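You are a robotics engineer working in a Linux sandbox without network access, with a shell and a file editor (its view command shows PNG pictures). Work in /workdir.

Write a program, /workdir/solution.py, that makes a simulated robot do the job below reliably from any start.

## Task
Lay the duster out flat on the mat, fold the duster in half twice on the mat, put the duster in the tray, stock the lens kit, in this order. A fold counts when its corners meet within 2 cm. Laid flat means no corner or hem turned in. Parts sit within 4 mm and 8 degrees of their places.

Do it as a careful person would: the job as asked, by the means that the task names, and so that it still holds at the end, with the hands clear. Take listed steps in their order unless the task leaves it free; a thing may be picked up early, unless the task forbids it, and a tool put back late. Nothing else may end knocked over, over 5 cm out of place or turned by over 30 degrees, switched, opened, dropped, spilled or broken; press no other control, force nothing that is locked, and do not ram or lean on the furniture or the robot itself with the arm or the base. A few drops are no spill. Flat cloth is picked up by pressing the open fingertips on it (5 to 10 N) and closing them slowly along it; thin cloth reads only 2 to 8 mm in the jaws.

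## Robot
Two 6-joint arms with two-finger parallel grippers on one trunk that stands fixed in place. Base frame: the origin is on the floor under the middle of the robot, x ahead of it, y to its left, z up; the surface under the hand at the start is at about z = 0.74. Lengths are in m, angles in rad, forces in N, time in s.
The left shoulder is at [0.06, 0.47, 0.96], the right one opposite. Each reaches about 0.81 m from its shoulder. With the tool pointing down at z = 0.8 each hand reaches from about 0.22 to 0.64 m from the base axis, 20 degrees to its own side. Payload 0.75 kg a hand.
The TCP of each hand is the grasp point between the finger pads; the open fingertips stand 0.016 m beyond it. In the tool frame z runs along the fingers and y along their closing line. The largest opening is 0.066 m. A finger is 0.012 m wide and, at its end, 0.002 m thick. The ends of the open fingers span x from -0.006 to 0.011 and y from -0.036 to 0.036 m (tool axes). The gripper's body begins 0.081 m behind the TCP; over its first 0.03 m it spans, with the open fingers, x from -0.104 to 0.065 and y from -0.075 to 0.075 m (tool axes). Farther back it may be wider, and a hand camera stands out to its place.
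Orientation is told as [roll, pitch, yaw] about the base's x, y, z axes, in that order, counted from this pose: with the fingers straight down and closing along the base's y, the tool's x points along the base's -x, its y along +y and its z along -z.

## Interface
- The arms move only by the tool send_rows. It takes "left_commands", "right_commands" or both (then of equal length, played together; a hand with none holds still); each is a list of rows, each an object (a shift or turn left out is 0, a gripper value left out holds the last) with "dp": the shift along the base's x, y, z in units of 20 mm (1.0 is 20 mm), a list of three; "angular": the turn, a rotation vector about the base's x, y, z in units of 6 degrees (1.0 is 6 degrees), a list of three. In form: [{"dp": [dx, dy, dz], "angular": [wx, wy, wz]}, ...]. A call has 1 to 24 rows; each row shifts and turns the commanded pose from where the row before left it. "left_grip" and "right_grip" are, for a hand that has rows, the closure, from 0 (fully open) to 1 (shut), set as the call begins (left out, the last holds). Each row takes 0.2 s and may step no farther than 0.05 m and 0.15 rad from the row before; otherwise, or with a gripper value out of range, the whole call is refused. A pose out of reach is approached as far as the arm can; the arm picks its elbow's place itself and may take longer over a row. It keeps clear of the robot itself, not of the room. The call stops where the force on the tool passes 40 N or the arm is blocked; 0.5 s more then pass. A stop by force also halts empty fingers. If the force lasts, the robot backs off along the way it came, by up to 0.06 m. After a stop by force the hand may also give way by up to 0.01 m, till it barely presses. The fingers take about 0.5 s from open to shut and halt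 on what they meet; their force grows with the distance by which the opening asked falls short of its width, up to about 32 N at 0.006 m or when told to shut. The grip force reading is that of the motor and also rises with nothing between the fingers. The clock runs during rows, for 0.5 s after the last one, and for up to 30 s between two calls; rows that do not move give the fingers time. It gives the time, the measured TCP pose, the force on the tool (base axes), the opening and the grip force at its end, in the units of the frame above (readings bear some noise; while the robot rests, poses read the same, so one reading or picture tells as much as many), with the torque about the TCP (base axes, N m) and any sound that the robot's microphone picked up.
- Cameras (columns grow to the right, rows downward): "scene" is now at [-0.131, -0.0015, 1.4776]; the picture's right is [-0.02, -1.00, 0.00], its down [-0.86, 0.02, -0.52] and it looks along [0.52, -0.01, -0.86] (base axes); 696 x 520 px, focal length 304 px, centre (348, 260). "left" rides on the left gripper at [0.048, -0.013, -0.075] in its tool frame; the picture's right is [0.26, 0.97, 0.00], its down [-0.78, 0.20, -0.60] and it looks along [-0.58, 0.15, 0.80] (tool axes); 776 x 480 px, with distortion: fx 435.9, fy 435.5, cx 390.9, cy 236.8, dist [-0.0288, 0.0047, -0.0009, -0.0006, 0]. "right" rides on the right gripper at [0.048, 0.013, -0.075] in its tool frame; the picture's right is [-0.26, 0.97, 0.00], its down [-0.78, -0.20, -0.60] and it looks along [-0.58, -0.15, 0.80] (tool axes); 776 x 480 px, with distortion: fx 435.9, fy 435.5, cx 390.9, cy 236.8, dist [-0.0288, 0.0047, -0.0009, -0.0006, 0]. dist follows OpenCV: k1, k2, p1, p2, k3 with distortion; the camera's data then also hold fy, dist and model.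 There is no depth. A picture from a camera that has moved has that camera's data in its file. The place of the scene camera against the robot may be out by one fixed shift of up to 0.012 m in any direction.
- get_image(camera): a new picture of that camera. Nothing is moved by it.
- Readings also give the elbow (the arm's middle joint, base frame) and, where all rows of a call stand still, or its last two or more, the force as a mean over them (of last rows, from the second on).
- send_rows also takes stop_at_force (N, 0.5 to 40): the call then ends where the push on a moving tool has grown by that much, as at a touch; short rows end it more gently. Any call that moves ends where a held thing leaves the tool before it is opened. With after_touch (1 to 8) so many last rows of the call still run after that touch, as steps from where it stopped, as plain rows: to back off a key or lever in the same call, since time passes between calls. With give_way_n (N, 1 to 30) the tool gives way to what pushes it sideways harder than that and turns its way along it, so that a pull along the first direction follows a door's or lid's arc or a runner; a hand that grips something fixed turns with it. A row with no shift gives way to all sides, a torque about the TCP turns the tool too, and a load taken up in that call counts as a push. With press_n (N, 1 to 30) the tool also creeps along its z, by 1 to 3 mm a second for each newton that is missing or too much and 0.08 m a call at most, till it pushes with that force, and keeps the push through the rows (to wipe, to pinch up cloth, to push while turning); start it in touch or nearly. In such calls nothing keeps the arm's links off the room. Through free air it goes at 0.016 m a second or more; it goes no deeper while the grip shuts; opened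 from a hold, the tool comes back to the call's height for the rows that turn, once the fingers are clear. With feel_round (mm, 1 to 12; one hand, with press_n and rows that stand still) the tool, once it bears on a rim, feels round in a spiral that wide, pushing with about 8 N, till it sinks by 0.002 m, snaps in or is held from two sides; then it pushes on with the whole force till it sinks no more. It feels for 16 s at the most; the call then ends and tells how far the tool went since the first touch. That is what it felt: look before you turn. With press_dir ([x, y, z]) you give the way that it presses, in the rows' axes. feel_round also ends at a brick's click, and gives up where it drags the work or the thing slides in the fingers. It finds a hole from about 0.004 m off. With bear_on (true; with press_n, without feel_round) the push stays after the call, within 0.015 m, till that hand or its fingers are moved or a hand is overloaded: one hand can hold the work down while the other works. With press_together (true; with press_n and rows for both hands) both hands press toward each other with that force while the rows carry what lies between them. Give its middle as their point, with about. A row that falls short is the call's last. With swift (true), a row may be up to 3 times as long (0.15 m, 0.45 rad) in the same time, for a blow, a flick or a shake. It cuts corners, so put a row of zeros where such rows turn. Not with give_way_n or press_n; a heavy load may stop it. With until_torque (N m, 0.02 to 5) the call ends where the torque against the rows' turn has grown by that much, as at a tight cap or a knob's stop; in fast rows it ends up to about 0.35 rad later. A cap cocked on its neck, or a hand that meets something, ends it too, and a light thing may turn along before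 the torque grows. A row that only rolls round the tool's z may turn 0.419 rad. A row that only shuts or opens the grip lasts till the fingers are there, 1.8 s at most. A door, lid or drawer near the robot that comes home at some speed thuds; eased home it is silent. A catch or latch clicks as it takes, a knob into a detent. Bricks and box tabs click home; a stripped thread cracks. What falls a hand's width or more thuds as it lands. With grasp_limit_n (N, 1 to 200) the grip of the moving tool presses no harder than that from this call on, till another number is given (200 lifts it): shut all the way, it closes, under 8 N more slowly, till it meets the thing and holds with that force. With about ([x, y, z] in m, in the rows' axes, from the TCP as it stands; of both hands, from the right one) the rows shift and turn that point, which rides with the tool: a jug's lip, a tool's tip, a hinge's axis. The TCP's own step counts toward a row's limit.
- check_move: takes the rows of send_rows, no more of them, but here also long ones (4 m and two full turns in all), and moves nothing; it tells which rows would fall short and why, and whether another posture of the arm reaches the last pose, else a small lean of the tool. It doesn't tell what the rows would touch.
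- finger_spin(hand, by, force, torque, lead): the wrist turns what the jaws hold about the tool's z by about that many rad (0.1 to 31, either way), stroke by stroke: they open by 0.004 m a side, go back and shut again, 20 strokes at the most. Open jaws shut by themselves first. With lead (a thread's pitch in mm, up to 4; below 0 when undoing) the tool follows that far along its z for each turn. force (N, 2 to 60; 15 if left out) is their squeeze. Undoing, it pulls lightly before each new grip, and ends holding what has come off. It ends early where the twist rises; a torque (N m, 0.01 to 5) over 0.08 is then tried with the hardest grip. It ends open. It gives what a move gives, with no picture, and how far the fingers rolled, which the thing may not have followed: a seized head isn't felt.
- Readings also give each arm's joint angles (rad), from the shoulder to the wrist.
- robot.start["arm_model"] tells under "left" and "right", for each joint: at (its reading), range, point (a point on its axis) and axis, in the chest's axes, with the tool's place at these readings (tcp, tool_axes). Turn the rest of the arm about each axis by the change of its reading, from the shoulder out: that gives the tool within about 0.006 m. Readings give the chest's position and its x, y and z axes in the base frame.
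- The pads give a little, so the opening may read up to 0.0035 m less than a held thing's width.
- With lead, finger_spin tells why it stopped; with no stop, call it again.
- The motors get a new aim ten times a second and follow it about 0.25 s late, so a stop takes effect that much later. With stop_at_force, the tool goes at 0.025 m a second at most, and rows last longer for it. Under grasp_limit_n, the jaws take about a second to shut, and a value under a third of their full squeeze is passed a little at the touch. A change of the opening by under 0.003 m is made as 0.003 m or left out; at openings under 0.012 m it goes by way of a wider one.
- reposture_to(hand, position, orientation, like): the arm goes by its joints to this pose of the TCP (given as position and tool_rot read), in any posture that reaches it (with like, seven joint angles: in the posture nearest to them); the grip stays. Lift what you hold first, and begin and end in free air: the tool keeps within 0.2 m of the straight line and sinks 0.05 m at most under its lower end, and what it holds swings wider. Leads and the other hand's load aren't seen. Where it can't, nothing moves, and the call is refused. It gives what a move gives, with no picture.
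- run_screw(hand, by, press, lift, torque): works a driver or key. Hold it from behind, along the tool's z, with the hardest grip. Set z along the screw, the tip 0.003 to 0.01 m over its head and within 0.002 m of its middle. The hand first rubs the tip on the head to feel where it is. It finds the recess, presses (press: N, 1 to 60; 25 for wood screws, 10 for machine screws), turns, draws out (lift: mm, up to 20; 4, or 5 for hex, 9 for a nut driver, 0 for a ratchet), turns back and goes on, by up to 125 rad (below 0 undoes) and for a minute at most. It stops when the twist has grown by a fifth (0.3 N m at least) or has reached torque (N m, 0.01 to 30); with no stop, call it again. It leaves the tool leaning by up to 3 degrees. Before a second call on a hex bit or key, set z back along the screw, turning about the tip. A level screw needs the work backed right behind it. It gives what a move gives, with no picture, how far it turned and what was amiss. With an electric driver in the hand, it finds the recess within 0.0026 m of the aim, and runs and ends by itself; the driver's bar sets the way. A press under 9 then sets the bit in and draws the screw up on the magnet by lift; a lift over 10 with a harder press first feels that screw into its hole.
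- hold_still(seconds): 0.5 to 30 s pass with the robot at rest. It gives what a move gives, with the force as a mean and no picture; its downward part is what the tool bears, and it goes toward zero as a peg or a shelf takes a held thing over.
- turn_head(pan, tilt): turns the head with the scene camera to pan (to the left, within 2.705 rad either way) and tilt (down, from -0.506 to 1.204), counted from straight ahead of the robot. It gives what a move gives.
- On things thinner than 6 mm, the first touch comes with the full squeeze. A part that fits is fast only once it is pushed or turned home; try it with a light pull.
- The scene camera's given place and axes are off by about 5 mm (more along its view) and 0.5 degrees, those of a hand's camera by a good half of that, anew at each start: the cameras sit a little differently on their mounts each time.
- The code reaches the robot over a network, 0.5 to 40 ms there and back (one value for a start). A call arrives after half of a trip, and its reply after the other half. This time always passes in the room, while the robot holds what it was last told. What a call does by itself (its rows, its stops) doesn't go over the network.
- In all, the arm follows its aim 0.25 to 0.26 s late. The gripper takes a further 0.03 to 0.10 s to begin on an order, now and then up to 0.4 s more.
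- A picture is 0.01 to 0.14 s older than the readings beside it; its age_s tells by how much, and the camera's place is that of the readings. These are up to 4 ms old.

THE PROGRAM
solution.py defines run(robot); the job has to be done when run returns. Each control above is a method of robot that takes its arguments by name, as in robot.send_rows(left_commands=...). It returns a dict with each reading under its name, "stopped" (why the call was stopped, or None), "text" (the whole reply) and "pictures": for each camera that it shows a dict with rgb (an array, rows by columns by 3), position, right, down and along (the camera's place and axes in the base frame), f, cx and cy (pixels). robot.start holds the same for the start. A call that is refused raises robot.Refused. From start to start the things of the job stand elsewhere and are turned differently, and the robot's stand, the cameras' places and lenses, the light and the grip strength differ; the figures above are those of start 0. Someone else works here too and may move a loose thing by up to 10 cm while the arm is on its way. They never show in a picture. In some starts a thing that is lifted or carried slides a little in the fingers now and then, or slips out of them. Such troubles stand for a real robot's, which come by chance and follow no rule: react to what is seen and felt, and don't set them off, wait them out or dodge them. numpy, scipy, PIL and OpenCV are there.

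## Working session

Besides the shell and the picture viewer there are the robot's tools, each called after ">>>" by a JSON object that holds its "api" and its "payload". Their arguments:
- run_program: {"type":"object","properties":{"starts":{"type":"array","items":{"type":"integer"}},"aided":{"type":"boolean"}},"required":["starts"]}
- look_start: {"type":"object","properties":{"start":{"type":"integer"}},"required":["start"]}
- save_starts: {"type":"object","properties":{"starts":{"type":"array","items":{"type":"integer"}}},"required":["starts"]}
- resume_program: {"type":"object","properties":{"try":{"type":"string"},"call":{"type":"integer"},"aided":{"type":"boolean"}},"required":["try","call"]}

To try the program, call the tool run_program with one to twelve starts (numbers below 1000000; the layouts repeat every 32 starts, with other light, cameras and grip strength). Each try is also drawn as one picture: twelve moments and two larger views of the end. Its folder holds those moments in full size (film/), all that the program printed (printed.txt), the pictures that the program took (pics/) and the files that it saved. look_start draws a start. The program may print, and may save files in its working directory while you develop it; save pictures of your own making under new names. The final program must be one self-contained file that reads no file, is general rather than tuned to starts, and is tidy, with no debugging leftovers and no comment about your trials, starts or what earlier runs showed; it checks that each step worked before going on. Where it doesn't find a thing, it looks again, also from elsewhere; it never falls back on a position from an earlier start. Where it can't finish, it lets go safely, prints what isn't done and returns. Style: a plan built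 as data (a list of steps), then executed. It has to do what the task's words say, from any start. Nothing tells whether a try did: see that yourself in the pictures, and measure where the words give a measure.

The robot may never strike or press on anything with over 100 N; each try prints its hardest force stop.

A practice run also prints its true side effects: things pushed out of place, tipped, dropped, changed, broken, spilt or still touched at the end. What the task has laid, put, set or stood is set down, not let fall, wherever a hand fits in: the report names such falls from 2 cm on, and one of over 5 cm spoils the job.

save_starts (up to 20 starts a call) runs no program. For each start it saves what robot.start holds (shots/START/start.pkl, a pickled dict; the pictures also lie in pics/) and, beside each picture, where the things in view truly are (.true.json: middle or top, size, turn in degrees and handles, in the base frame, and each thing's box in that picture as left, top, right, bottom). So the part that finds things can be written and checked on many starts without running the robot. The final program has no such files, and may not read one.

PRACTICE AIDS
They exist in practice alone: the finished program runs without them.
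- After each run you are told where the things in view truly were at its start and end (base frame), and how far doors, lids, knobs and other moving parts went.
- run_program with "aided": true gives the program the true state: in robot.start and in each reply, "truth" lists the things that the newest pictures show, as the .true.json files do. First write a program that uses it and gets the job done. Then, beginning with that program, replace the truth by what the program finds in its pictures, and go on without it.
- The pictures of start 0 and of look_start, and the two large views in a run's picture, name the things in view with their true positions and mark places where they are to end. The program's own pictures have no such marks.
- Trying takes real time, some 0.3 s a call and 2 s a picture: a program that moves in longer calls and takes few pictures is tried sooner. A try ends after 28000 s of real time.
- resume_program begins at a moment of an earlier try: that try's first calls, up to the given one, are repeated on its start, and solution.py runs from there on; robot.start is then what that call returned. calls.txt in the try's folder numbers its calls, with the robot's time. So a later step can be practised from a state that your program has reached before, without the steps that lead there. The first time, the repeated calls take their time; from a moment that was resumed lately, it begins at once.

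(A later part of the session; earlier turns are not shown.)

```bash
cd /workdir; cat src/30* src/40*
```

```text
# ---------------------------------------------------------------- the robot

class Rig:
    """Moves the arms and takes pictures, correcting both by what calibrate found."""

    def __init__(self, robot):
        self.robot, self.state = robot, robot.start
        self.errors = {camera: np.zeros(9) for camera in ("scene", *HANDS)}
        self.random = np.random.default_rng(0)
        self.backdrop = None
        self.trail = dict.fromkeys(HANDS, 1)  # 1 where held cloth leaves the jaws towards the heading yaw, else -1

    def reading(self, hand):
        axes = Rotation.from_euler("xyz", self.state[hand + "_tool_rot"]).as_matrix() @ FINGERS_DOWN
        return np.array(self.state[hand + "_position"]), axes

    def corrected(self, hand, p, axes, sign=1):
        twist = sign * posture(hand, p, axes)[1] @ self.errors[hand][:6]
        return p + twist[3:], turn(twist[:3]) @ axes

    def tool(self, hand):
        return self.corrected(hand, *self.reading(hand))

    def tips(self, hand):
        p, axes = self.tool(hand)
        return p + FINGERTIP * axes[:, 2]

    def pose(self, hand):
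        p, axes = self.tool(hand)
        lean = np.degrees(np.arccos(np.clip(-axes[2, 2], -1, 1))) * towards(heading(axes[:, 2]))
        yaw, ahead = heading((leaning(*lean).T @ axes)[:, 1]) - 90, bearing(hand, p)
        return np.r_[p, ahead + wrap(yaw - ahead), lean]

    def width(self, hand):
        return self.state[hand + "_width"]

    def force(self, hand):
        return np.array(self.state[hand + "_contact_force"])

    def shot(self, camera):
        """An uncorrected view, and a function that corrects it for given errors."""
        view = View.of(self.robot.get_image(camera=camera)["pictures"][camera])
        if camera == "scene":
            return view, lambda errors: view.moved(errors[:6], view.position)
        p, axes = self.reading(camera)
        twists = posture(camera, p, axes)[1]
        return view, lambda errors: view.moved(
            twists @ errors[:6] + np.r_[0, 0, 0, axes @ errors[6:]], p)

    def look(self, camera):
        return self.shot(camera)[1](self.errors[camera])

    def send(self, rows, grip=None, **options):
        """Play rows of (shift, turn) for each hand; grip gives openings. True if all were played."""
        for hand, opening in (grip or {}).items():
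            options[hand + "_grip"] = 1 - opening / FULL_OPENING
        for first in range(0, max(map(len, rows.values())), 24):
            commands = {hand + "_commands": [{"dp": list(shift / 0.02), "angular": list(np.degrees(spin) / 6)}
                                             for shift, spin in steps[first:first + 24]]
                        for hand, steps in rows.items()}
            self.state = self.robot.send_rows(**commands, **options)
            show(self, rows)  #D
            if self.state["stopped"] or "short by" in self.state["text"]:
                return False
        return True

    def shift(self, shifts, step=0.02, rows=1, **options):
        rows = max(rows, *(int(np.ceil(norm(shift) / step)) for shift in shifts.values()))
        return self.send({hand: [(np.asarray(shift, float) / rows, np.zeros(3))] * rows
                          for hand, shift in shifts.items()}, **options)

    def stay(self, hands, rows=1, **options):
        return self.shift({hand: np.zeros(3) for hand in hands}, rows=rows, **options)

    def rows_through(self, paths):
        rows = {}
        for hand, poses in paths.items():
            stations = [self.reading(hand)] + [self.corrected(hand, pose[:3], tool_axes(*pose[3:]), -1) for pose in poses]
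            rows[hand] = [(b[0] - a[0], turn_between(a[1], b[1])) for a, b in zip(stations, stations[1:])]
        split = {hand: [] for hand in rows}
        for together in zip(*rows.values()):
            parts = 1 + int(max(max(norm(shift) / 0.049, norm(spin) / 0.145) for shift, spin in together))
            for hand, (shift, spin) in zip(rows, together):
                split[hand] += [(shift / parts, spin / parts)] * parts
        return split

    def move(self, paths, step=0.04, **options):
        """Take each hand through its poses (one, or as many as the other's), leaning it where reach needs that."""
        paths = {hand: np.vstack([self.pose(hand), path]) for hand, path in paths.items()}
        for hand, path in paths.items():
            ahead = bearing(hand, path.T)
            path[:, 3] = ahead + wrap(path[:, 3] - ahead)
        dense = {hand: [] for hand in paths}
        for leg in range(1, max(map(len, paths.values()))):
            count = 1 + int(max(max(norm(change[:3]) / step, norm(change[3:]) / 6)
                                for change in (path[leg] - path[leg - 1] for path in paths.values())))
            for hand, path in paths.items():
                dense[hand] += [within_reach(hand, pose) for pose in np.linspace(*path[leg - 1:leg + 1], count + 1)[1:]]
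        for _ in range(5):
            if self.send(self.rows_through(dense), **options):
                return True
            done = np.argmin(sum(norm((np.array(poses) - self.pose(hand)) * POSE_SCALE, axis=1)
                                 for hand, poses in dense.items()))
            dense = {hand: poses[done + 2:] for hand, poses in dense.items()}
            if "left the tool" not in (self.state["stopped"] or "left the tool") or not any(dense.values()):
                break
        return False

    def settle(self, poses, within=0.0015, **options):
        """Repeat a short move till the soft joints have really got there, or what lies below holds the hand up."""
        poses = {hand: np.array(within_reach(hand, pose)) for hand, pose in poses.items()}
        for attempt in range(4):
            for hand, pose in poses.items():
                if attempt and self.force(hand)[2] > 12:
                    pose[2] = max(pose[2], self.pose(hand)[2])
            misses = [self.pose(hand) - pose for hand, pose in poses.items()]
            if all(norm(miss[:3]) < within and norm(miss[3:]) < 500 * within for miss in misses):
                break
            self.move(poses, step=0.02, **options)

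    def miss(self, hand, pose):
        """The turn and the shift that would take a hand to a pose."""
        p, axes = self.tool(hand)
        return np.r_[turn_between(axes, tool_axes(*pose[3:])), pose[:3] - p]

    def swoop(self, fixes, drop, deeper=0.0, **options):
        """Back off with every joint and come straight down again, moved by a fix, so that the joints stick as before."""
        rows = {}
        for hand, fix in fixes.items():
            twists = posture(hand, *self.reading(hand))[1]
            rates = np.linalg.solve(twists, np.r_[0, 0, 0, UP])
            way = np.where(np.abs(rates) > 0.5, np.sign(rates), [-1, 1, 1, 1, 1, 1])
            up = np.r_[0, 0, 0, UP] * drop
            aside = twists @ (way * np.radians([1.2, 0.8, 0.8, 3, 3, 3]))
            aside[5] = 0.006
            steps = [up, aside] + [(fix - aside) / 2] * 2 + [-up / 3] * round(3 + 3 * deeper / drop)
            rows[hand] = [(step[3:], step[:3]) for step in steps]
        return self.send(rows, **options)

    def rise(self, hands, z):
        self.shift({hand: UP * max(0.0, z - self.pose(hand)[2]) for hand in hands}, step=0.03)

    def park(self, hands=HANDS):
        away = [hand for hand in hands if norm(self.pose(hand)[:3] - PARKED[hand][:3]) > 0.04]
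        if away:
            self.move({hand: [np.r_[self.pose(hand)[:2], max(self.pose(hand)[2], 0.93), self.pose(hand)[3:]],
                              PARKED[hand]] for hand in away})

    def calibrate(self, shots, mat):
        """Refine the errors of joints and cameras, and the mat's place, by views of the mat's border."""
        joints = np.r_[np.radians([0.5, 0.5, 0.5, 2, 2, 3]), [0.0005] * 3]
        spread = np.r_[np.radians([0.5] * 3), [0.01] * 6, joints, joints]
        cameras = ("scene", *HANDS)
        known = np.array([self.errors[camera] for camera in cameras])
        seen = [(cameras.index(camera), correct, mat_border(view.rgb)) for camera, view, correct in shots]

        def misfit(x):
            errors = known + (x[2:] * spread).reshape(3, 9)
            return np.concatenate([off_border(correct(errors[i]), pixels, mat + x[:2] / 100) * 0.2
                                   for i, correct, pixels in seen if len(pixels) > 20] + [x[2:] * 0.5])

        x = least_squares(misfit, np.zeros(29), loss="soft_l1", f_scale=0.5).x
        self.errors = dict(zip(cameras, known + (x[2:] * spread).reshape(3, 9)))
        log("calibrated", mat + x[:2] / 100, [(c, np.degrees(e[:6]).round(2).tolist(), (e[6:] * 1000).round(1).tolist()) if c != "scene" else (np.degrees(e[:3]).round(2).tolist(), (e[3:6] * 1000).round(1).tolist()) for c, e in self.errors.items()], "rms px", np.sqrt(np.mean(misfit(x)[:-27] ** 2)) * 5, [len(s[2]) for s in seen])  #D
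        return mat + x[:2] / 100


SURVEY = [
    {"left": (-0.08, 0.17, 0.97, -55, 0, 0), "right": (-0.17, -0.24, 0.97, 50, 6, 8)},
    {"left": (0.02, 0.20, 0.88, -115, 0, 0), "right": (-0.13, -0.20, 0.88, 5, 20, 2)},
    {"left": (0.0, 0.07, 0.88, 15, 10, 3), "right": (-0.15, -0.22, 0.88, 95, 0, 15)},
]


def survey(rig):
    """Find the mat, and calibrate the arms and cameras on it. Returns its centre."""
    rig.move({hand: PARKED[hand] for hand in HANDS}, grip=dict.fromkeys(HANDS, FULL_OPENING))
    for pan, tilt in [(0.22, 0.9), (0.0, 1.0), (0.45, 0.9)]:
        rig.state = rig.robot.turn_head(pan=pan, tilt=tilt)
        shots = [("scene", *rig.shot("scene"))]
        table = shots[0][1].from_above([0.5, 0.2], 0.45, 0.002)
        places = table.places(pixels_of(mat_mask(table.rgb)))
        if len(places) and np.all(np.abs(np.ptp(places, axis=0) - 2 * MAT_HALF) < 0.06):
            break
    else:
        raise Failed("the mat was not found")
    mat, rig.backdrop = (places.min(0) + places.max(0)) / 2, shots[0][1].rgb
    fingers = {hand: [] for hand in HANDS}
    for poses in SURVEY:
        rig.move({hand: np.add(pose, [*mat, 0, 0, 0, 0]) for hand, pose in poses.items()})
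        rig.stay(HANDS)
        for hand in HANDS:
            shots.append((hand, *rig.shot(hand)))
            fingers[hand].append(shots[-1][1].in_frame(*rig.reading(hand)))
    for hand in HANDS:
        rig.errors[hand][6:] = camera_offset(fingers[hand])
    log("OFFSETS", [rig.errors[hand][6:] * 1000 for hand in HANDS])  #D
    return rig.calibrate(shots, mat)


# ---------------------------------------------------------------- taking hold of cloth

PRESS = {"press_n": 7, "press_dir": [0, 0, -1]}
FIRM_PRESS = {**PRESS, "press_n": 14, "bear_on": True}
PINCH_OPENING = 0.05


def wrist_for(hand, point, pleat, leeway, least_tilt=0, margin=0.015):
    """(cost, yaw, tilt) of the best way to pinch up a pleat of that heading at a point, or None."""
    ahead = bearing(hand, point)
    options = []
    for off in range(-leeway, leeway + 1, 5 if leeway < 30 else 10):
        for yaw in (ahead + wrap(pleat + off - ahead), ahead + wrap(pleat + off + 180 - ahead)):
            if abs(yaw - ahead) > 115:
                continue
            for tilt in range(least_tilt, 42, 3):
                if all(reachable(hand, tips_at(point + side * margin * towards(ahead), z, yaw, tilt))
                       for side, z in [(1, TABLE), (-1, TABLE), (0, TABLE + 0.06)]):
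                    options.append((abs(off) + 0.3 * tilt + 0.1 * abs(yaw - ahead), yaw, tilt))
                    break
    return min(options, default=None)


def roll_of(rig, hand):
    return np.degrees(np.arcsin(rig.tool(hand)[1][2, 1]))


def lopsided(rig, hand):
    """Where the table bears on the open fingers: 1 at one fingertip, -1 at the other, 0 at both alike."""
    force = rig.force(hand)
    torque = rig.state[hand + "_wrist_torque"] - np.cross(lowest_edge(rig.tool(hand)[1]), force)
    return torque[:2] @ towards(rig.pose(hand)[3]) / (max(force[2], 8) * rig.width(hand) / 2)


def press_level(rig, hands):
    """Press the open fingertips on the table, and roll each hand till both of them bear."""
    rig.stay(hands, rows=5, **FIRM_PRESS)
    still, steps, before = np.zeros(3), dict.fromkeys(hands, np.radians(1.1)), dict.fromkeys(hands, 0)
    for _ in range(8):
        sides = {hand: lopsided(rig, hand) for hand in hands}
        log("level", [(hand[0], round(roll_of(rig, hand), 2), round(sides[hand], 2), rig.force(hand)[2], (rig.tips(hand) * 1000).round(1).tolist()) for hand in hands])  #D
        uneven = [hand for hand in hands if abs(sides[hand]) > 0.45]
        if not uneven:
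            break
        rows = {}
        for hand in uneven:
            steps[hand] *= 0.6 if sides[hand] * before[hand] < 0 else 1
            before[hand] = np.clip(sides[hand], -1, 1)
            rows[hand] = [(still, at(towards(rig.pose(hand)[3]), 0) * steps[hand] * before[hand]), (still, still)]
        rig.send(rows, **FIRM_PRESS)


@dataclass
class Hold:
    """Where to pinch: at a tip of the cloth, in a pleat of that heading.

    With an offset the outer fingertip stands that far from the tip; without, the jaws close across the tip.
    """
    tip: Tip
    pleat: float
    offset: np.ndarray = None

    @classmethod
    def across(cls, tip):
        return cls(tip, heading(tip.outward))

    def wrist(self, hand):
        if self.offset is None:
            return wrist_for(hand, self.tip.point - 0.02 * self.tip.outward, self.pleat, 50)
        return wrist_for(hand, self.tip.point + self.offset - 0.01 * self.tip.outward, self.pleat, 20, 15)


def viewpoint(point, z, yaw, tilt, aside=0.0):
    """A pose from which the hand's camera sees a point between the open fingers."""
    pose = tips_at(point, z, yaw, tilt)
    pose[:3] = at(point, z) - tool_axes(*pose[3:]) @ [-0.028, aside, 0.095]
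    return pose


def height_of(views, point):
    """The height of the cloth's border, which the first view shows over a point of the table."""
    masks = [duster_mask(view.rgb) for view in views]
    pixel = views[0].project(at(point, TABLE))
    steps = np.linspace(-0.012, 0.012, 25)
    square = np.array([(x, y, 0) for x in steps for y in steps])

    def mismatch(z):
        points = views[0].on_plane(pixel, z) + square
        one, other = (sample(mask, view.project(points)) for mask, view in zip(masks, views))
        return np.mean(one != other) + 0.3 * (z - TABLE)

    return min(TABLE + np.arange(0, 0.05, 0.002), key=mismatch)


def pinch_spot(views, hold, yaw, opening):
    """Where to close the jaws, from two close views of the tip; None if it is not there."""
    def cloth_at(z, around, radius):
        chart = views[0].from_above(around, 0.08, 0.0005, z)
        mask = opened(duster_mask(chart.rgb), 5)
        places = chart.places(pixels_of(mask))
        return chart, mask, places[norm(places - around, axis=1) < radius]

    _, _, cloth = cloth_at(TABLE, hold.tip.point, 0.035 if hold.offset is not None else 0.05)
    if len(cloth) < 50:
        save("p", views[0].rgb, text="none")  #D
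        return None
    seen = cloth[np.argmax(cloth @ hold.tip.outward)]
    z = height_of(views, seen)
    end = views[0].on_plane(views[0].project(at(seen, TABLE)), z)[:2]
    chart, mask, cloth = cloth_at(z, end, 0.025)
    across, steps = towards(yaw + 90), np.arange(-0.05, 0.0501, 0.001)
    if hold.offset is not None:
        spot = end + hold.offset - across * np.sign(across @ hold.tip.outward) * opening / 2
    else:
        inward = unit(cloth.mean(0) - end)
        for depth in np.arange(0.014, 0.029, 0.002):
            covered = steps[sample(mask, chart.pixels(end + depth * inward + steps[:, None] * across))]
            if len(covered) > 1000 * opening + 3:
                break
        if len(covered) == 0:
            return None
        slack = max(0, (np.ptp(covered) - opening) / 2 - 0.003)
        middle = (covered[0] + covered[-1]) / 2
        spot = end + depth * inward + across * (middle - np.clip(middle, -slack, slack))
    save("p", chart.rgb, chart.pixels(np.array([hold.tip.point, end, spot + across * opening / 2, spot - across * opening / 2])), f"z{(z - TABLE) * 1000:.0f} {off_corner(at(end, z))}")  #D
    return spot


def holding(rig, hand):
    return 0.0002 < rig.width(hand) < 0.025 and rig.state[hand + "_grip_force"] > 1.5


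def touch_down(rig, spots, wrists, opening, within, aim=None):
    """Press the fingertips on the spots, after rehearsing the way in the air; land again where they miss.

    within gives each hand's leeway along its heading and along its jaws.  After each landing, aim may tell a better spot.
    """
    hover = 0.016
    poses = {hand: tips_at(spot, TABLE + hover, *wrists[hand]) for hand, spot in spots.items()}
    rig.move({hand: [pose + np.r_[height * UP, 0, 0, 0] for height in (0.03, 0.004)] for hand, pose in poses.items()},
             step=0.03, grip=dict.fromkeys(spots, opening))
    for _ in range(2):
        rig.swoop({hand: rig.miss(hand, pose) for hand, pose in poses.items()}, 0.015)
    fixes, drop, deeper = {hand: rig.miss(hand, pose) * 0.7 for hand, pose in poses.items()}, 0.015, hover
    for attempt in range(8):
        rig.swoop(fixes, drop, deeper)
        rig.stay(fixes, rows=4, **PRESS)
        if aim:
            poses = {hand: tips_at(aim(hand), TABLE + hover, *wrists[hand]) for hand in fixes}
        misses = {hand: rig.miss(hand, poses[hand]) * [1, 1, 1, 1, 1, 0] for hand in fixes}
        log("TOUCH", *[(h, (m[3:5] * 1000).round(1).tolist(), np.degrees(m[:3]).round(1).tolist(), rig.force(h)) for h, m in misses.items()])  #D
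        fixes = {hand: miss * (0.8 if attempt else 1) for hand, miss in misses.items() if np.any(
            np.abs(miss[3:5] @ towards(wrists[hand][0] + np.array([0, 90]))) > np.multiply(within[hand], 1 + 0.1 * attempt))}
        drop, deeper = 0.021, 0.0
        if not fixes:
            break


def shut_on(rig, hands):
    """Close the pressed fingertips along the cloth. Returns the hands that missed, lifted clear."""
    for hand in hands: hp(rig, hand)  #D
    for _ in range(2):
        if rig.stay(hands, grip=dict.fromkeys(hands, 0), grasp_limit_n=30, **PRESS) and all(
                rig.width(hand) < 0.01 for hand in hands):
            break
    for hand in hands: log("CLOSED", _calls[0], hand, rig.width(hand), rig.state[hand + "_grip_force"])  #D
    rig.shift(dict.fromkeys(hands, 0.014 * UP), step=0.002, grip=dict.fromkeys(hands, 0), grasp_limit_n=200)
    for hand in hands: hp(rig, hand); log("SHUT", _calls[0], hand, rig.width(hand), rig.state[hand + "_grip_force"], rig.tips(hand), rig.force(hand)[2], own())  #D
    missed = [hand for hand in hands if not holding(rig, hand)]
    if missed:
        rig.shift(dict.fromkeys(missed, 0.03 * UP))
    return missed


def close_on(rig, spots, wrists, opening, lift=0.055):
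    """Press the fingertips on the spots, close them along the cloth and lift. Returns the hands that missed."""
    poses = {hand: tips_at(spot, TABLE + 0.009, *wrists[hand]) for hand, spot in spots.items()}
    rig.move({hand: [pose + np.r_[height * UP, 0, 0, 0] for height in (0.04, 0.012)] for hand, pose in poses.items()},
             step=0.02, grip=dict.fromkeys(spots, opening))
    rig.settle(poses, 0.002)
    press_level(rig, spots)
    for _ in range(3):
        if rig.stay(spots, grip=dict.fromkeys(spots, 0), grasp_limit_n=30, **PRESS) and all(
                rig.width(hand) < 0.006 for hand in spots):
            break
    rig.shift({hand: lift * UP for hand in spots}, grip=dict.fromkeys(spots, 0), grasp_limit_n=200)
    for hand in spots: log("PINCH", hand, opening, wrists[hand], rig.width(hand), off_corner(rig.tips(hand)))  #D
    return [hand for hand in spots if not holding(rig, hand)]


def pinch(rig, holds):
    """Pinch up the cloth at each given hand's hold. True if every hand has it."""
    wrists = {hand: hold.wrist(hand)[1:] for hand, hold in holds.items()}
    waiting, opening = list(holds), PINCH_OPENING
    for hand, hold in holds.items():
        rig.trail[hand] = -np.sign(hold.tip.outward @ towards(wrists[hand][0]))
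    rig.rise(waiting, 0.86)
    for attempt in range(3):
        views = {hand: [] for hand in waiting}
        for aside in (0.03, 0.0):
            poses = {hand: viewpoint(holds[hand].tip.point, TABLE, *wrists[hand], aside * SIDE_OF[hand])
                     for hand in waiting}
            if aside and not attempt:
                poses = {hand: [np.r_[pose[:2], 0.88, pose[3:]], pose] for hand, pose in poses.items()}
            rig.move(poses, grip=dict.fromkeys(waiting, FULL_OPENING))
            for hand in waiting:
                views[hand].insert(0, rig.look(hand))
        spots = {hand: pinch_spot(views[hand], holds[hand], wrists[hand][0], opening) for hand in waiting}
        if any(spot is None for spot in spots.values()):
            return False
        waiting = close_on(rig, spots, wrists, opening)
        if not waiting:
            return True
        opening = min(FULL_OPENING, opening + 0.008)
    return False


def let_go(rig, hands, opening=0.03):
    rig.stay(hands, grip=dict.fromkeys(hands, opening))
    rig.rise(hands, 0.86)


def set_down(rig, hands):
    rig.move({hand: rig.pose(hand) - np.r_[max(0, rig.tips(hand)[2] - TABLE - 0.02) * UP, 0, 0, 0] for hand in hands})
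    let_go(rig, hands)


def span(rig):
    return norm(rig.tips("left") - rig.tips("right"))


def stretch(rig, most):
    """Part the hands till the cloth is taut, or to the given width."""
    apart = unit(rig.tips("left") - rig.tips("right"))
    for _ in range(4):
        before = span(rig)
        if before > most - 0.004 or not all(holding(rig, hand) for hand in HANDS):
            break
        way = apart * (most + 0.006 - before) / 2
        rig.shift({"left": way, "right": -way}, step=0.004, stop_at_force=5)
        log("stretch", before, span(rig))  #D
        if span(rig) < before + 0.004:
            break


def stroke_wrist(hand, start, end):
    farthest = max(start, end, key=lambda p: norm(p - SHOULDER[hand][:2]))
    return wrist_for(hand, farthest, bearing(hand, farthest), 0, 2, margin=0.002)


def share_in_reach(hand, start, shift):
    """How much of a stroke along the table a hand can make."""
    return next((share for share in np.arange(1, 0, -0.025) if stroke_wrist(hand, start, start + share * shift)), 0)


def drag(rig, strokes, wrists=None, opening=0):
    """Press the fingertips of each hand on the cloth at a start and slide it along the table to an end."""
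    wrists = wrists or {hand: stroke_wrist(hand, *stroke)[1:] for hand, stroke in strokes.items()}
    rig.move({hand: [tips_at(start, TABLE + height, *wrists[hand]) for height in (0.05, 0.018)]
              for hand, (start, _) in strokes.items()}, grip=dict.fromkeys(strokes, opening))
    rig.settle({hand: tips_at(start, TABLE + 0.01, *wrists[hand]) for hand, (start, _) in strokes.items()}, 0.004)
    rig.stay(strokes, rows=6, **PRESS)
    begun = {hand: rig.tips(hand)[:2] for hand in strokes}
    ordered = dict(begun)
    pieces = 1 + int(max(norm(end - start) for start, end in strokes.values()) / 0.03)
    for piece in range(1, pieces + 4):
        ways = {hand: begun[hand] + (end - start) * min(1, piece / pieces) - rig.tips(hand)[:2]
                for hand, (start, end) in strokes.items()}
        if piece > pieces and max(ways[hand] @ unit(end - start) for hand, (start, end) in strokes.items()) < 0.002:
            break
        rig.shift({hand: at(way, 0) for hand, way in ways.items()}, step=0.007, **PRESS)
        ordered = {hand: ordered[hand] + ways[hand] for hand in strokes}
    log("SLID", [((end - start) * 1000, (rig.tips(hand)[:2] - begun[hand]) * 1000, (ordered[hand] - begun[hand]) * 1000) for hand, (start, end) in strokes.items()])  #D
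    still = np.zeros(3)
    rig.send({hand: [(at(rig.tips(hand)[:2] - ordered[hand], 0) / 3, still)] * 3 + [(0.016 * UP, still)] * 3
              for hand in strokes})
    log("LIFTED", [(rig.tips(hand) - at(begun[hand], TABLE)) * 1000 for hand in strokes])  #D
```

```bash
cd /workdir; cat src/60*
```

```text
# ---------------------------------------------------------------- folding

FOLD_OPENING = 0.056


def look_closely(rig, points, wrists):
    """A picture from each hand of its point on the table."""
    rig.rise(points, 0.83)
    rig.move({hand: viewpoint(point, TABLE + 0.02, *wrists[hand]) for hand, point in points.items()},
             grip=dict.fromkeys(points, FULL_OPENING))
    rig.stay(points)
    return {hand: rig.look(hand) for hand in points}


def corner_in(view, point, outward):
    """The cloth's outermost place near a point."""
    chart = view.from_above(point - 0.02 * unit(outward), 0.04, 0.0005, TABLE + 0.002)
    places = chart.places(pixels_of(largest(opened(duster_mask(chart.rgb), 3))))
    if len(places) < 200:
        raise Failed("the duster is not where it was")
    corner = places[np.argsort(places @ outward)[-6:]].mean(0)
    save("p", chart.rgb, chart.pixels(np.array([point, corner])), f"{off_corner(corner)}"); log("CORNER", point, corner, ((corner - own()[off_corner(corner)[0], :2]) * 1000).round(1))  #D
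    return corner


def side_middles(rig, sheet, wrists):
    """The middles of the sheet's left and right side, each from its hand's close looks at the ends."""
    ends = {hand: [] for hand in HANDS}
    for picks in ({"left": 0, "right": 2}, {"left": 3, "right": 1}):
        views = look_closely(rig, {hand: sheet.corners[i] for hand, i in picks.items()}, wrists)
        for hand, i in picks.items():
            outward = sum(unit(sheet.corners[i] - sheet.corners[(i + step) % 4]) for step in (-1, 1))
            ends[hand].append(corner_in(views[hand], sheet.corners[i], outward))
    return {hand: np.mean(ends[hand], axis=0) for hand in HANDS}


def border_in(view, point, outward, z=TABLE + 0.001):
    """Where the cloth ends, on a line through a point near its border."""
    line = point + np.arange(-0.025, 0.02, 0.0003)[:, None] * outward
    cloth = sample(duster_mask(view.rgb), view.project(np.c_[line, np.full(len(line), z)]))
    if not cloth.any() or cloth[-1]:
        raise Failed("the duster's edge is not where it was")
    return line[np.flatnonzero(cloth)[-1]]


def ledge_in(view, border, outward, z=TABLE + 0.001):
    """How far the lower layer sticks out at a place on the border: up to the dark line under the upper layer's hem."""
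    pace = 0.0002
    depths = np.arange(0, 0.05, pace)
    strip = border - depths[:, None, None] * outward + np.linspace(-0.003, 0.003, 15)[:, None] * outward[::-1] * [1, -1]
    light = read_at(log_colours(view, 0.5)[..., :2].mean(2), view, np.insert(strip, 2, z, axis=2)).mean(1)
    dips = [min(light[i - 6:i].max(), light[i:i + 40].max()) - light[i] for i in range(9, len(light) - 10)]
    found = np.flatnonzero(np.nan_to_num(dips) > 0.07)
    return depths[9 + found[0] + np.argmin(light[9 + found[0]:][:8])] if len(found) else 0.0


def beside(view, point, outward, z=TABLE + 0.001):
    """The cloth's border on both sides of a point, and how far a lower layer sticks out there."""
    borders = np.array([border_in(view, point + side * outward[::-1] * [1, -1], outward, z) for side in (-0.02, -0.012, 0.012, 0.02)])
    ledges = [ledge_in(view, border, outward, z) for border in borders]
    log("LEDGE", (np.array(ledges) * 1000).round(1)); dump("ledge", (view.rgb, view.position, view.axes, view.lens, view.distortion, point, outward, z, own()))  #D
    return borders.mean(0), np.mean(np.sort(ledges)[1:3])


def crest_poses(right, along, width, z, wrists, lean=(0, 0)):
    """Poses with the fingertips on a level line that starts at the right hand; wrists are (turn, tilt) against it."""
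    return {hand: leant(tips_at(right + width * towards(along) * (hand == "left"), z, along + wrists[hand][0],
                                wrists[hand][1], along), np.array(lean)) for hand in HANDS}


def trail_down(rig, along, width, end, way, run, wrists, over):
    """Lift the held crest till the cloth hangs free, turn it to the heading along, and trail it down.

    The right hand travels in the direction way for the length run, and ends over end.
    """
    right, begun = rig.tips("right")[:2], heading(rig.tips("left") - rig.tips("right"))
    stations = [crest_poses(right, begun, width, 0.92, wrists)]
    stations += [crest_poses(right + share * (end - run * way - right), begun + share * (along - begun), width, 0.92, wrists)
                 for share in np.linspace(0, 1, 7)[1:]]
    rig.move({hand: [station[hand] for station in stations] for hand in HANDS}, step=0.025)
    rig.settle(stations[-1], 0.003)
    log("HUNG", own(), span(rig), width, [rig.width(h) for h in HANDS], [rig.force(h) for h in HANDS]); sv(rig, "hung"); view = rig.look("scene"); dump("hung", (view.rgb, view.position, view.axes, view.lens, view.distortion, rig.tips("left"), rig.tips("right"), own()))  #D
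    require_hold(rig)
    course = [(1, 0.145, 0), (0.75, 0.118, 0.25), (0.45, 0.075, 0.6), (0.2, 0.035, 0.9), (0, 0.012, 1)]
    stations = [crest_poses(end - share * run * way, along, width, TABLE + height, wrists, -tilt * over * way)
                for share, height, tilt in course]
    rig.move({hand: [station[hand] for station in stations] for hand in HANDS}, step=0.015)
    rig.move(stations[-1])
    log("DOWN", _calls[0], own(), span(rig))  #D
    rig.stay(HANDS, grip=dict.fromkeys(HANDS, 0.02))
    rig.shift({hand: at(0.02 * way, 0.012) for hand in HANDS}, step=0.01)
    rig.shift({hand: at(0.02 * way, 0.03) for hand in HANDS}, step=0.01, grip=dict.fromkeys(HANDS, FULL_OPENING))
    rig.rise(HANDS, 0.86)


def heading_across(sheet):
    return heading(np.sum(sheet.corners * [[1], [-1], [-1], [1]], axis=0))


def side_spots(rig, sheet, wrists):
    """The places on the sheet's left and right border that lie halfway along them."""
    middles = side_middles(rig, sheet, wrists)
    views = look_closely(rig, middles, wrists)
    return {hand: border_in(views[hand], middles[hand], SIDE_OF[hand] * towards(heading_across(sheet))) for hand in HANDS}


def require_hold(rig, hands=HANDS):
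    if not all(holding(rig, hand) for hand in hands):
        raise Failed("the duster slipped")


def wrist_at_right(point, along, least_tilt):
    """How the right hand reaches a border that runs square to along: its yaw and tilt, and the added depth."""
    reach = wrist_for("right", point, along, 25, least_tilt, margin=0.01)
    if reach is None:
        raise Failed("the duster is out of reach")
    log("WRIST", point, along, reach)  #D
    return reach[1:], 0.4 * FOLD_OPENING * abs(np.sin(np.radians(reach[1] - along)))


def fold_once(rig, mat):
    """Lift the duster by its middle and lay it down doubled, with the crease on the right."""
    sheet = sheet_seen(rig, mat, "before")
    along = heading_across(sheet)
    right, deeper = wrist_at_right(sheet.corners[1:3].mean(0) + 0.015 * towards(along), along, 11)
    wrists, inward = {"left": (along, 10), "right": right}, {"left": -towards(along), "right": towards(along)}
    borders = side_spots(rig, sheet, wrists)
    slack = np.clip(SIDE - norm(borders["left"] - borders["right"]) - 0.004, 0, 0.012)
    log("SLACK", slack, norm(borders["left"] - borders["right"]), own())  #D
    borders["right"] += deeper * inward["right"]
    waiting = HANDS
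    for depth in (0.011, 0.014, 0.017):
        touch_down(rig, {hand: borders[hand] + depth * inward[hand] for hand in waiting}, wrists, FOLD_OPENING,
                   dict.fromkeys(HANDS, (0.003, 0.0014)))
        waiting = shut_on(rig, waiting)
        if not waiting:
            break
    require_hold(rig)
    near = mat[0] - MAT_HALF[0] + 0.02
    reached = SHOULDER["left"][1] - np.sqrt(0.718 ** 2 - (near + span(rig) - SHOULDER["left"][0]) ** 2)
    end = np.array([near, max(mat[1] - MAT_HALF[1] + 0.035, 0.0, reached)])
    trail_down(rig, 0, span(rig) + 0.002 + slack, end, towards(-90), min(0.2, 0.285 - end[1]),
               {"left": (0, 10), "right": (right[0] - along, 10)}, 20)
    even_up_hem(rig, mat)


def hem_seen(rig, point, outward):
    """From the left hand just over a point of the open hem: that point, and how far the lower layer sticks out."""
    rig.move({"left": tips_at(point + 0.012 * outward, TABLE + 0.04, heading(-outward), 25)}, grip={"left": FULL_OPENING})
    view = rig.look("left"); save("c", view.rgb, text=f"{gaps()}")  #D
    return beside(rig.look("left"), point, outward)


def shift_upper_layer(rig, spot, outward, way):
    drag(rig, {"left": (spot, spot + way * outward)}, {"left": (heading(-outward), 25)}, FOLD_OPENING)


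def even_up_hem(rig, mat):
    """Pull the doubled duster's upper layer out where its corners fall short of the lower ones."""
    sheet = sheet_seen(rig, mat, "uneven")
    outward, along = towards(heading_across(sheet)), unit(sheet.corners[0] - sheet.corners[3])
    points = [sheet.corners[0] - 0.035 * along, sheet.corners[3] + 0.035 * along]
    log("R FOLD1", own(), gaps())  #D
    rig.move({"left": tips_at(points[0], 0.84, heading(-outward), 30)})
    even = 0
    for end in (0, 1) * 3:
        points[end], ledge = hem_seen(rig, points[end], outward)
        log("R EVEN", end, ledge, own())  #D
        even = even + 1 if ledge < 0.008 else 0
        if even == 2:
            break
        if not even:
            shift_upper_layer(rig, points[end] - (ledge + 0.01) * outward, outward, ledge - 0.003)


def lies_doubled(rig, mat):
    return has_shape(sheet_seen(rig, mat, "doubled?"), mat, SIDE / 2, SIDE, 0.018)


def bare_lower_hem(rig, point, outward):
    """Push the upper layer back till the lower one shows at a point of the border. Returns that point."""
    for _ in range(5):
        point, ledge = hem_seen(rig, point, outward)
        log("BARE", point, ledge, own())  #D
        if ledge > 0.012:
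            return point
        shift_upper_layer(rig, point - (ledge + 0.01) * outward, outward, ledge - 0.018)
    raise Failed("the lower layer does not show")


def fold_twice(rig, mat):
    """Lift the doubled duster by its crease and its lower hem, which carries the upper one, and lay it down in four."""
    sheet = sheet_seen(rig, mat, "once")
    along = heading_across(sheet)
    outward = {hand: SIDE_OF[hand] * towards(along) for hand in HANDS}
    right, deeper = wrist_at_right(sheet.corners[1:3].mean(0) + 0.005 * towards(along), along, 32)
    wrists = {"left": (along - 180, 30), "right": right}
    borders = side_spots(rig, sheet, wrists)
    rig.move({"right": tips_at(borders["right"] + 0.08 * outward["right"], 0.83, *right)})
    borders["left"] = bare_lower_hem(rig, borders["left"], outward["left"])

    def aim(hand):
        p, axes = rig.tool(hand)
        view = rig.look(hand)
        border, ledge = beside(view, borders[hand], outward[hand], (p + lowest_edge(axes))[2])
        depth = extra + (np.clip(ledge - 0.006, 0.006, 0.009) if hand == "left" else 0.008 + deeper)
        c = p + lowest_edge(axes); save("h", view.rgb[::-1, ::-1][130:480, 160:620], [], f"{hand[0]} {(border - c[:2]) @ outward[hand] * 1000:.1f} / {depth * 1000:.1f} L{ledge * 1000:.1f}")  #D
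        borders[hand] += outward[hand] * ((border - borders[hand]) @ outward[hand])
        return border - depth * outward[hand]

    waiting = HANDS
    for extra in (0, 0.001, 0.002):
        touch_down(rig, {hand: borders[hand] - {"left": 0.008, "right": 0.005}[hand] * outward[hand] for hand in waiting}, wrists, FOLD_OPENING,
                   {"left": (0.0018, 0.002), "right": (0.004, 0.002)}, aim)
        waiting = shut_on(rig, waiting)
        if not waiting:
            break
    require_hold(rig)
    end = np.array([mat[0] - 0.13, rig.tips("right")[1]])
    trail_down(rig, 90, SIDE / 2 - 0.012 - deeper, end, towards(180), 0.2, {"left": (-180, -35), "right": (right[0] - along, 35)}, 8)
    sheet_seen(rig, mat, "end"); log("R end", own(), gaps()); closeups(rig, mat)  #D


def lies_quartered(rig, mat):
    return has_shape(sheet_seen(rig, mat, "quartered?"), mat, SIDE / 2, SIDE / 2, 0.022)
```

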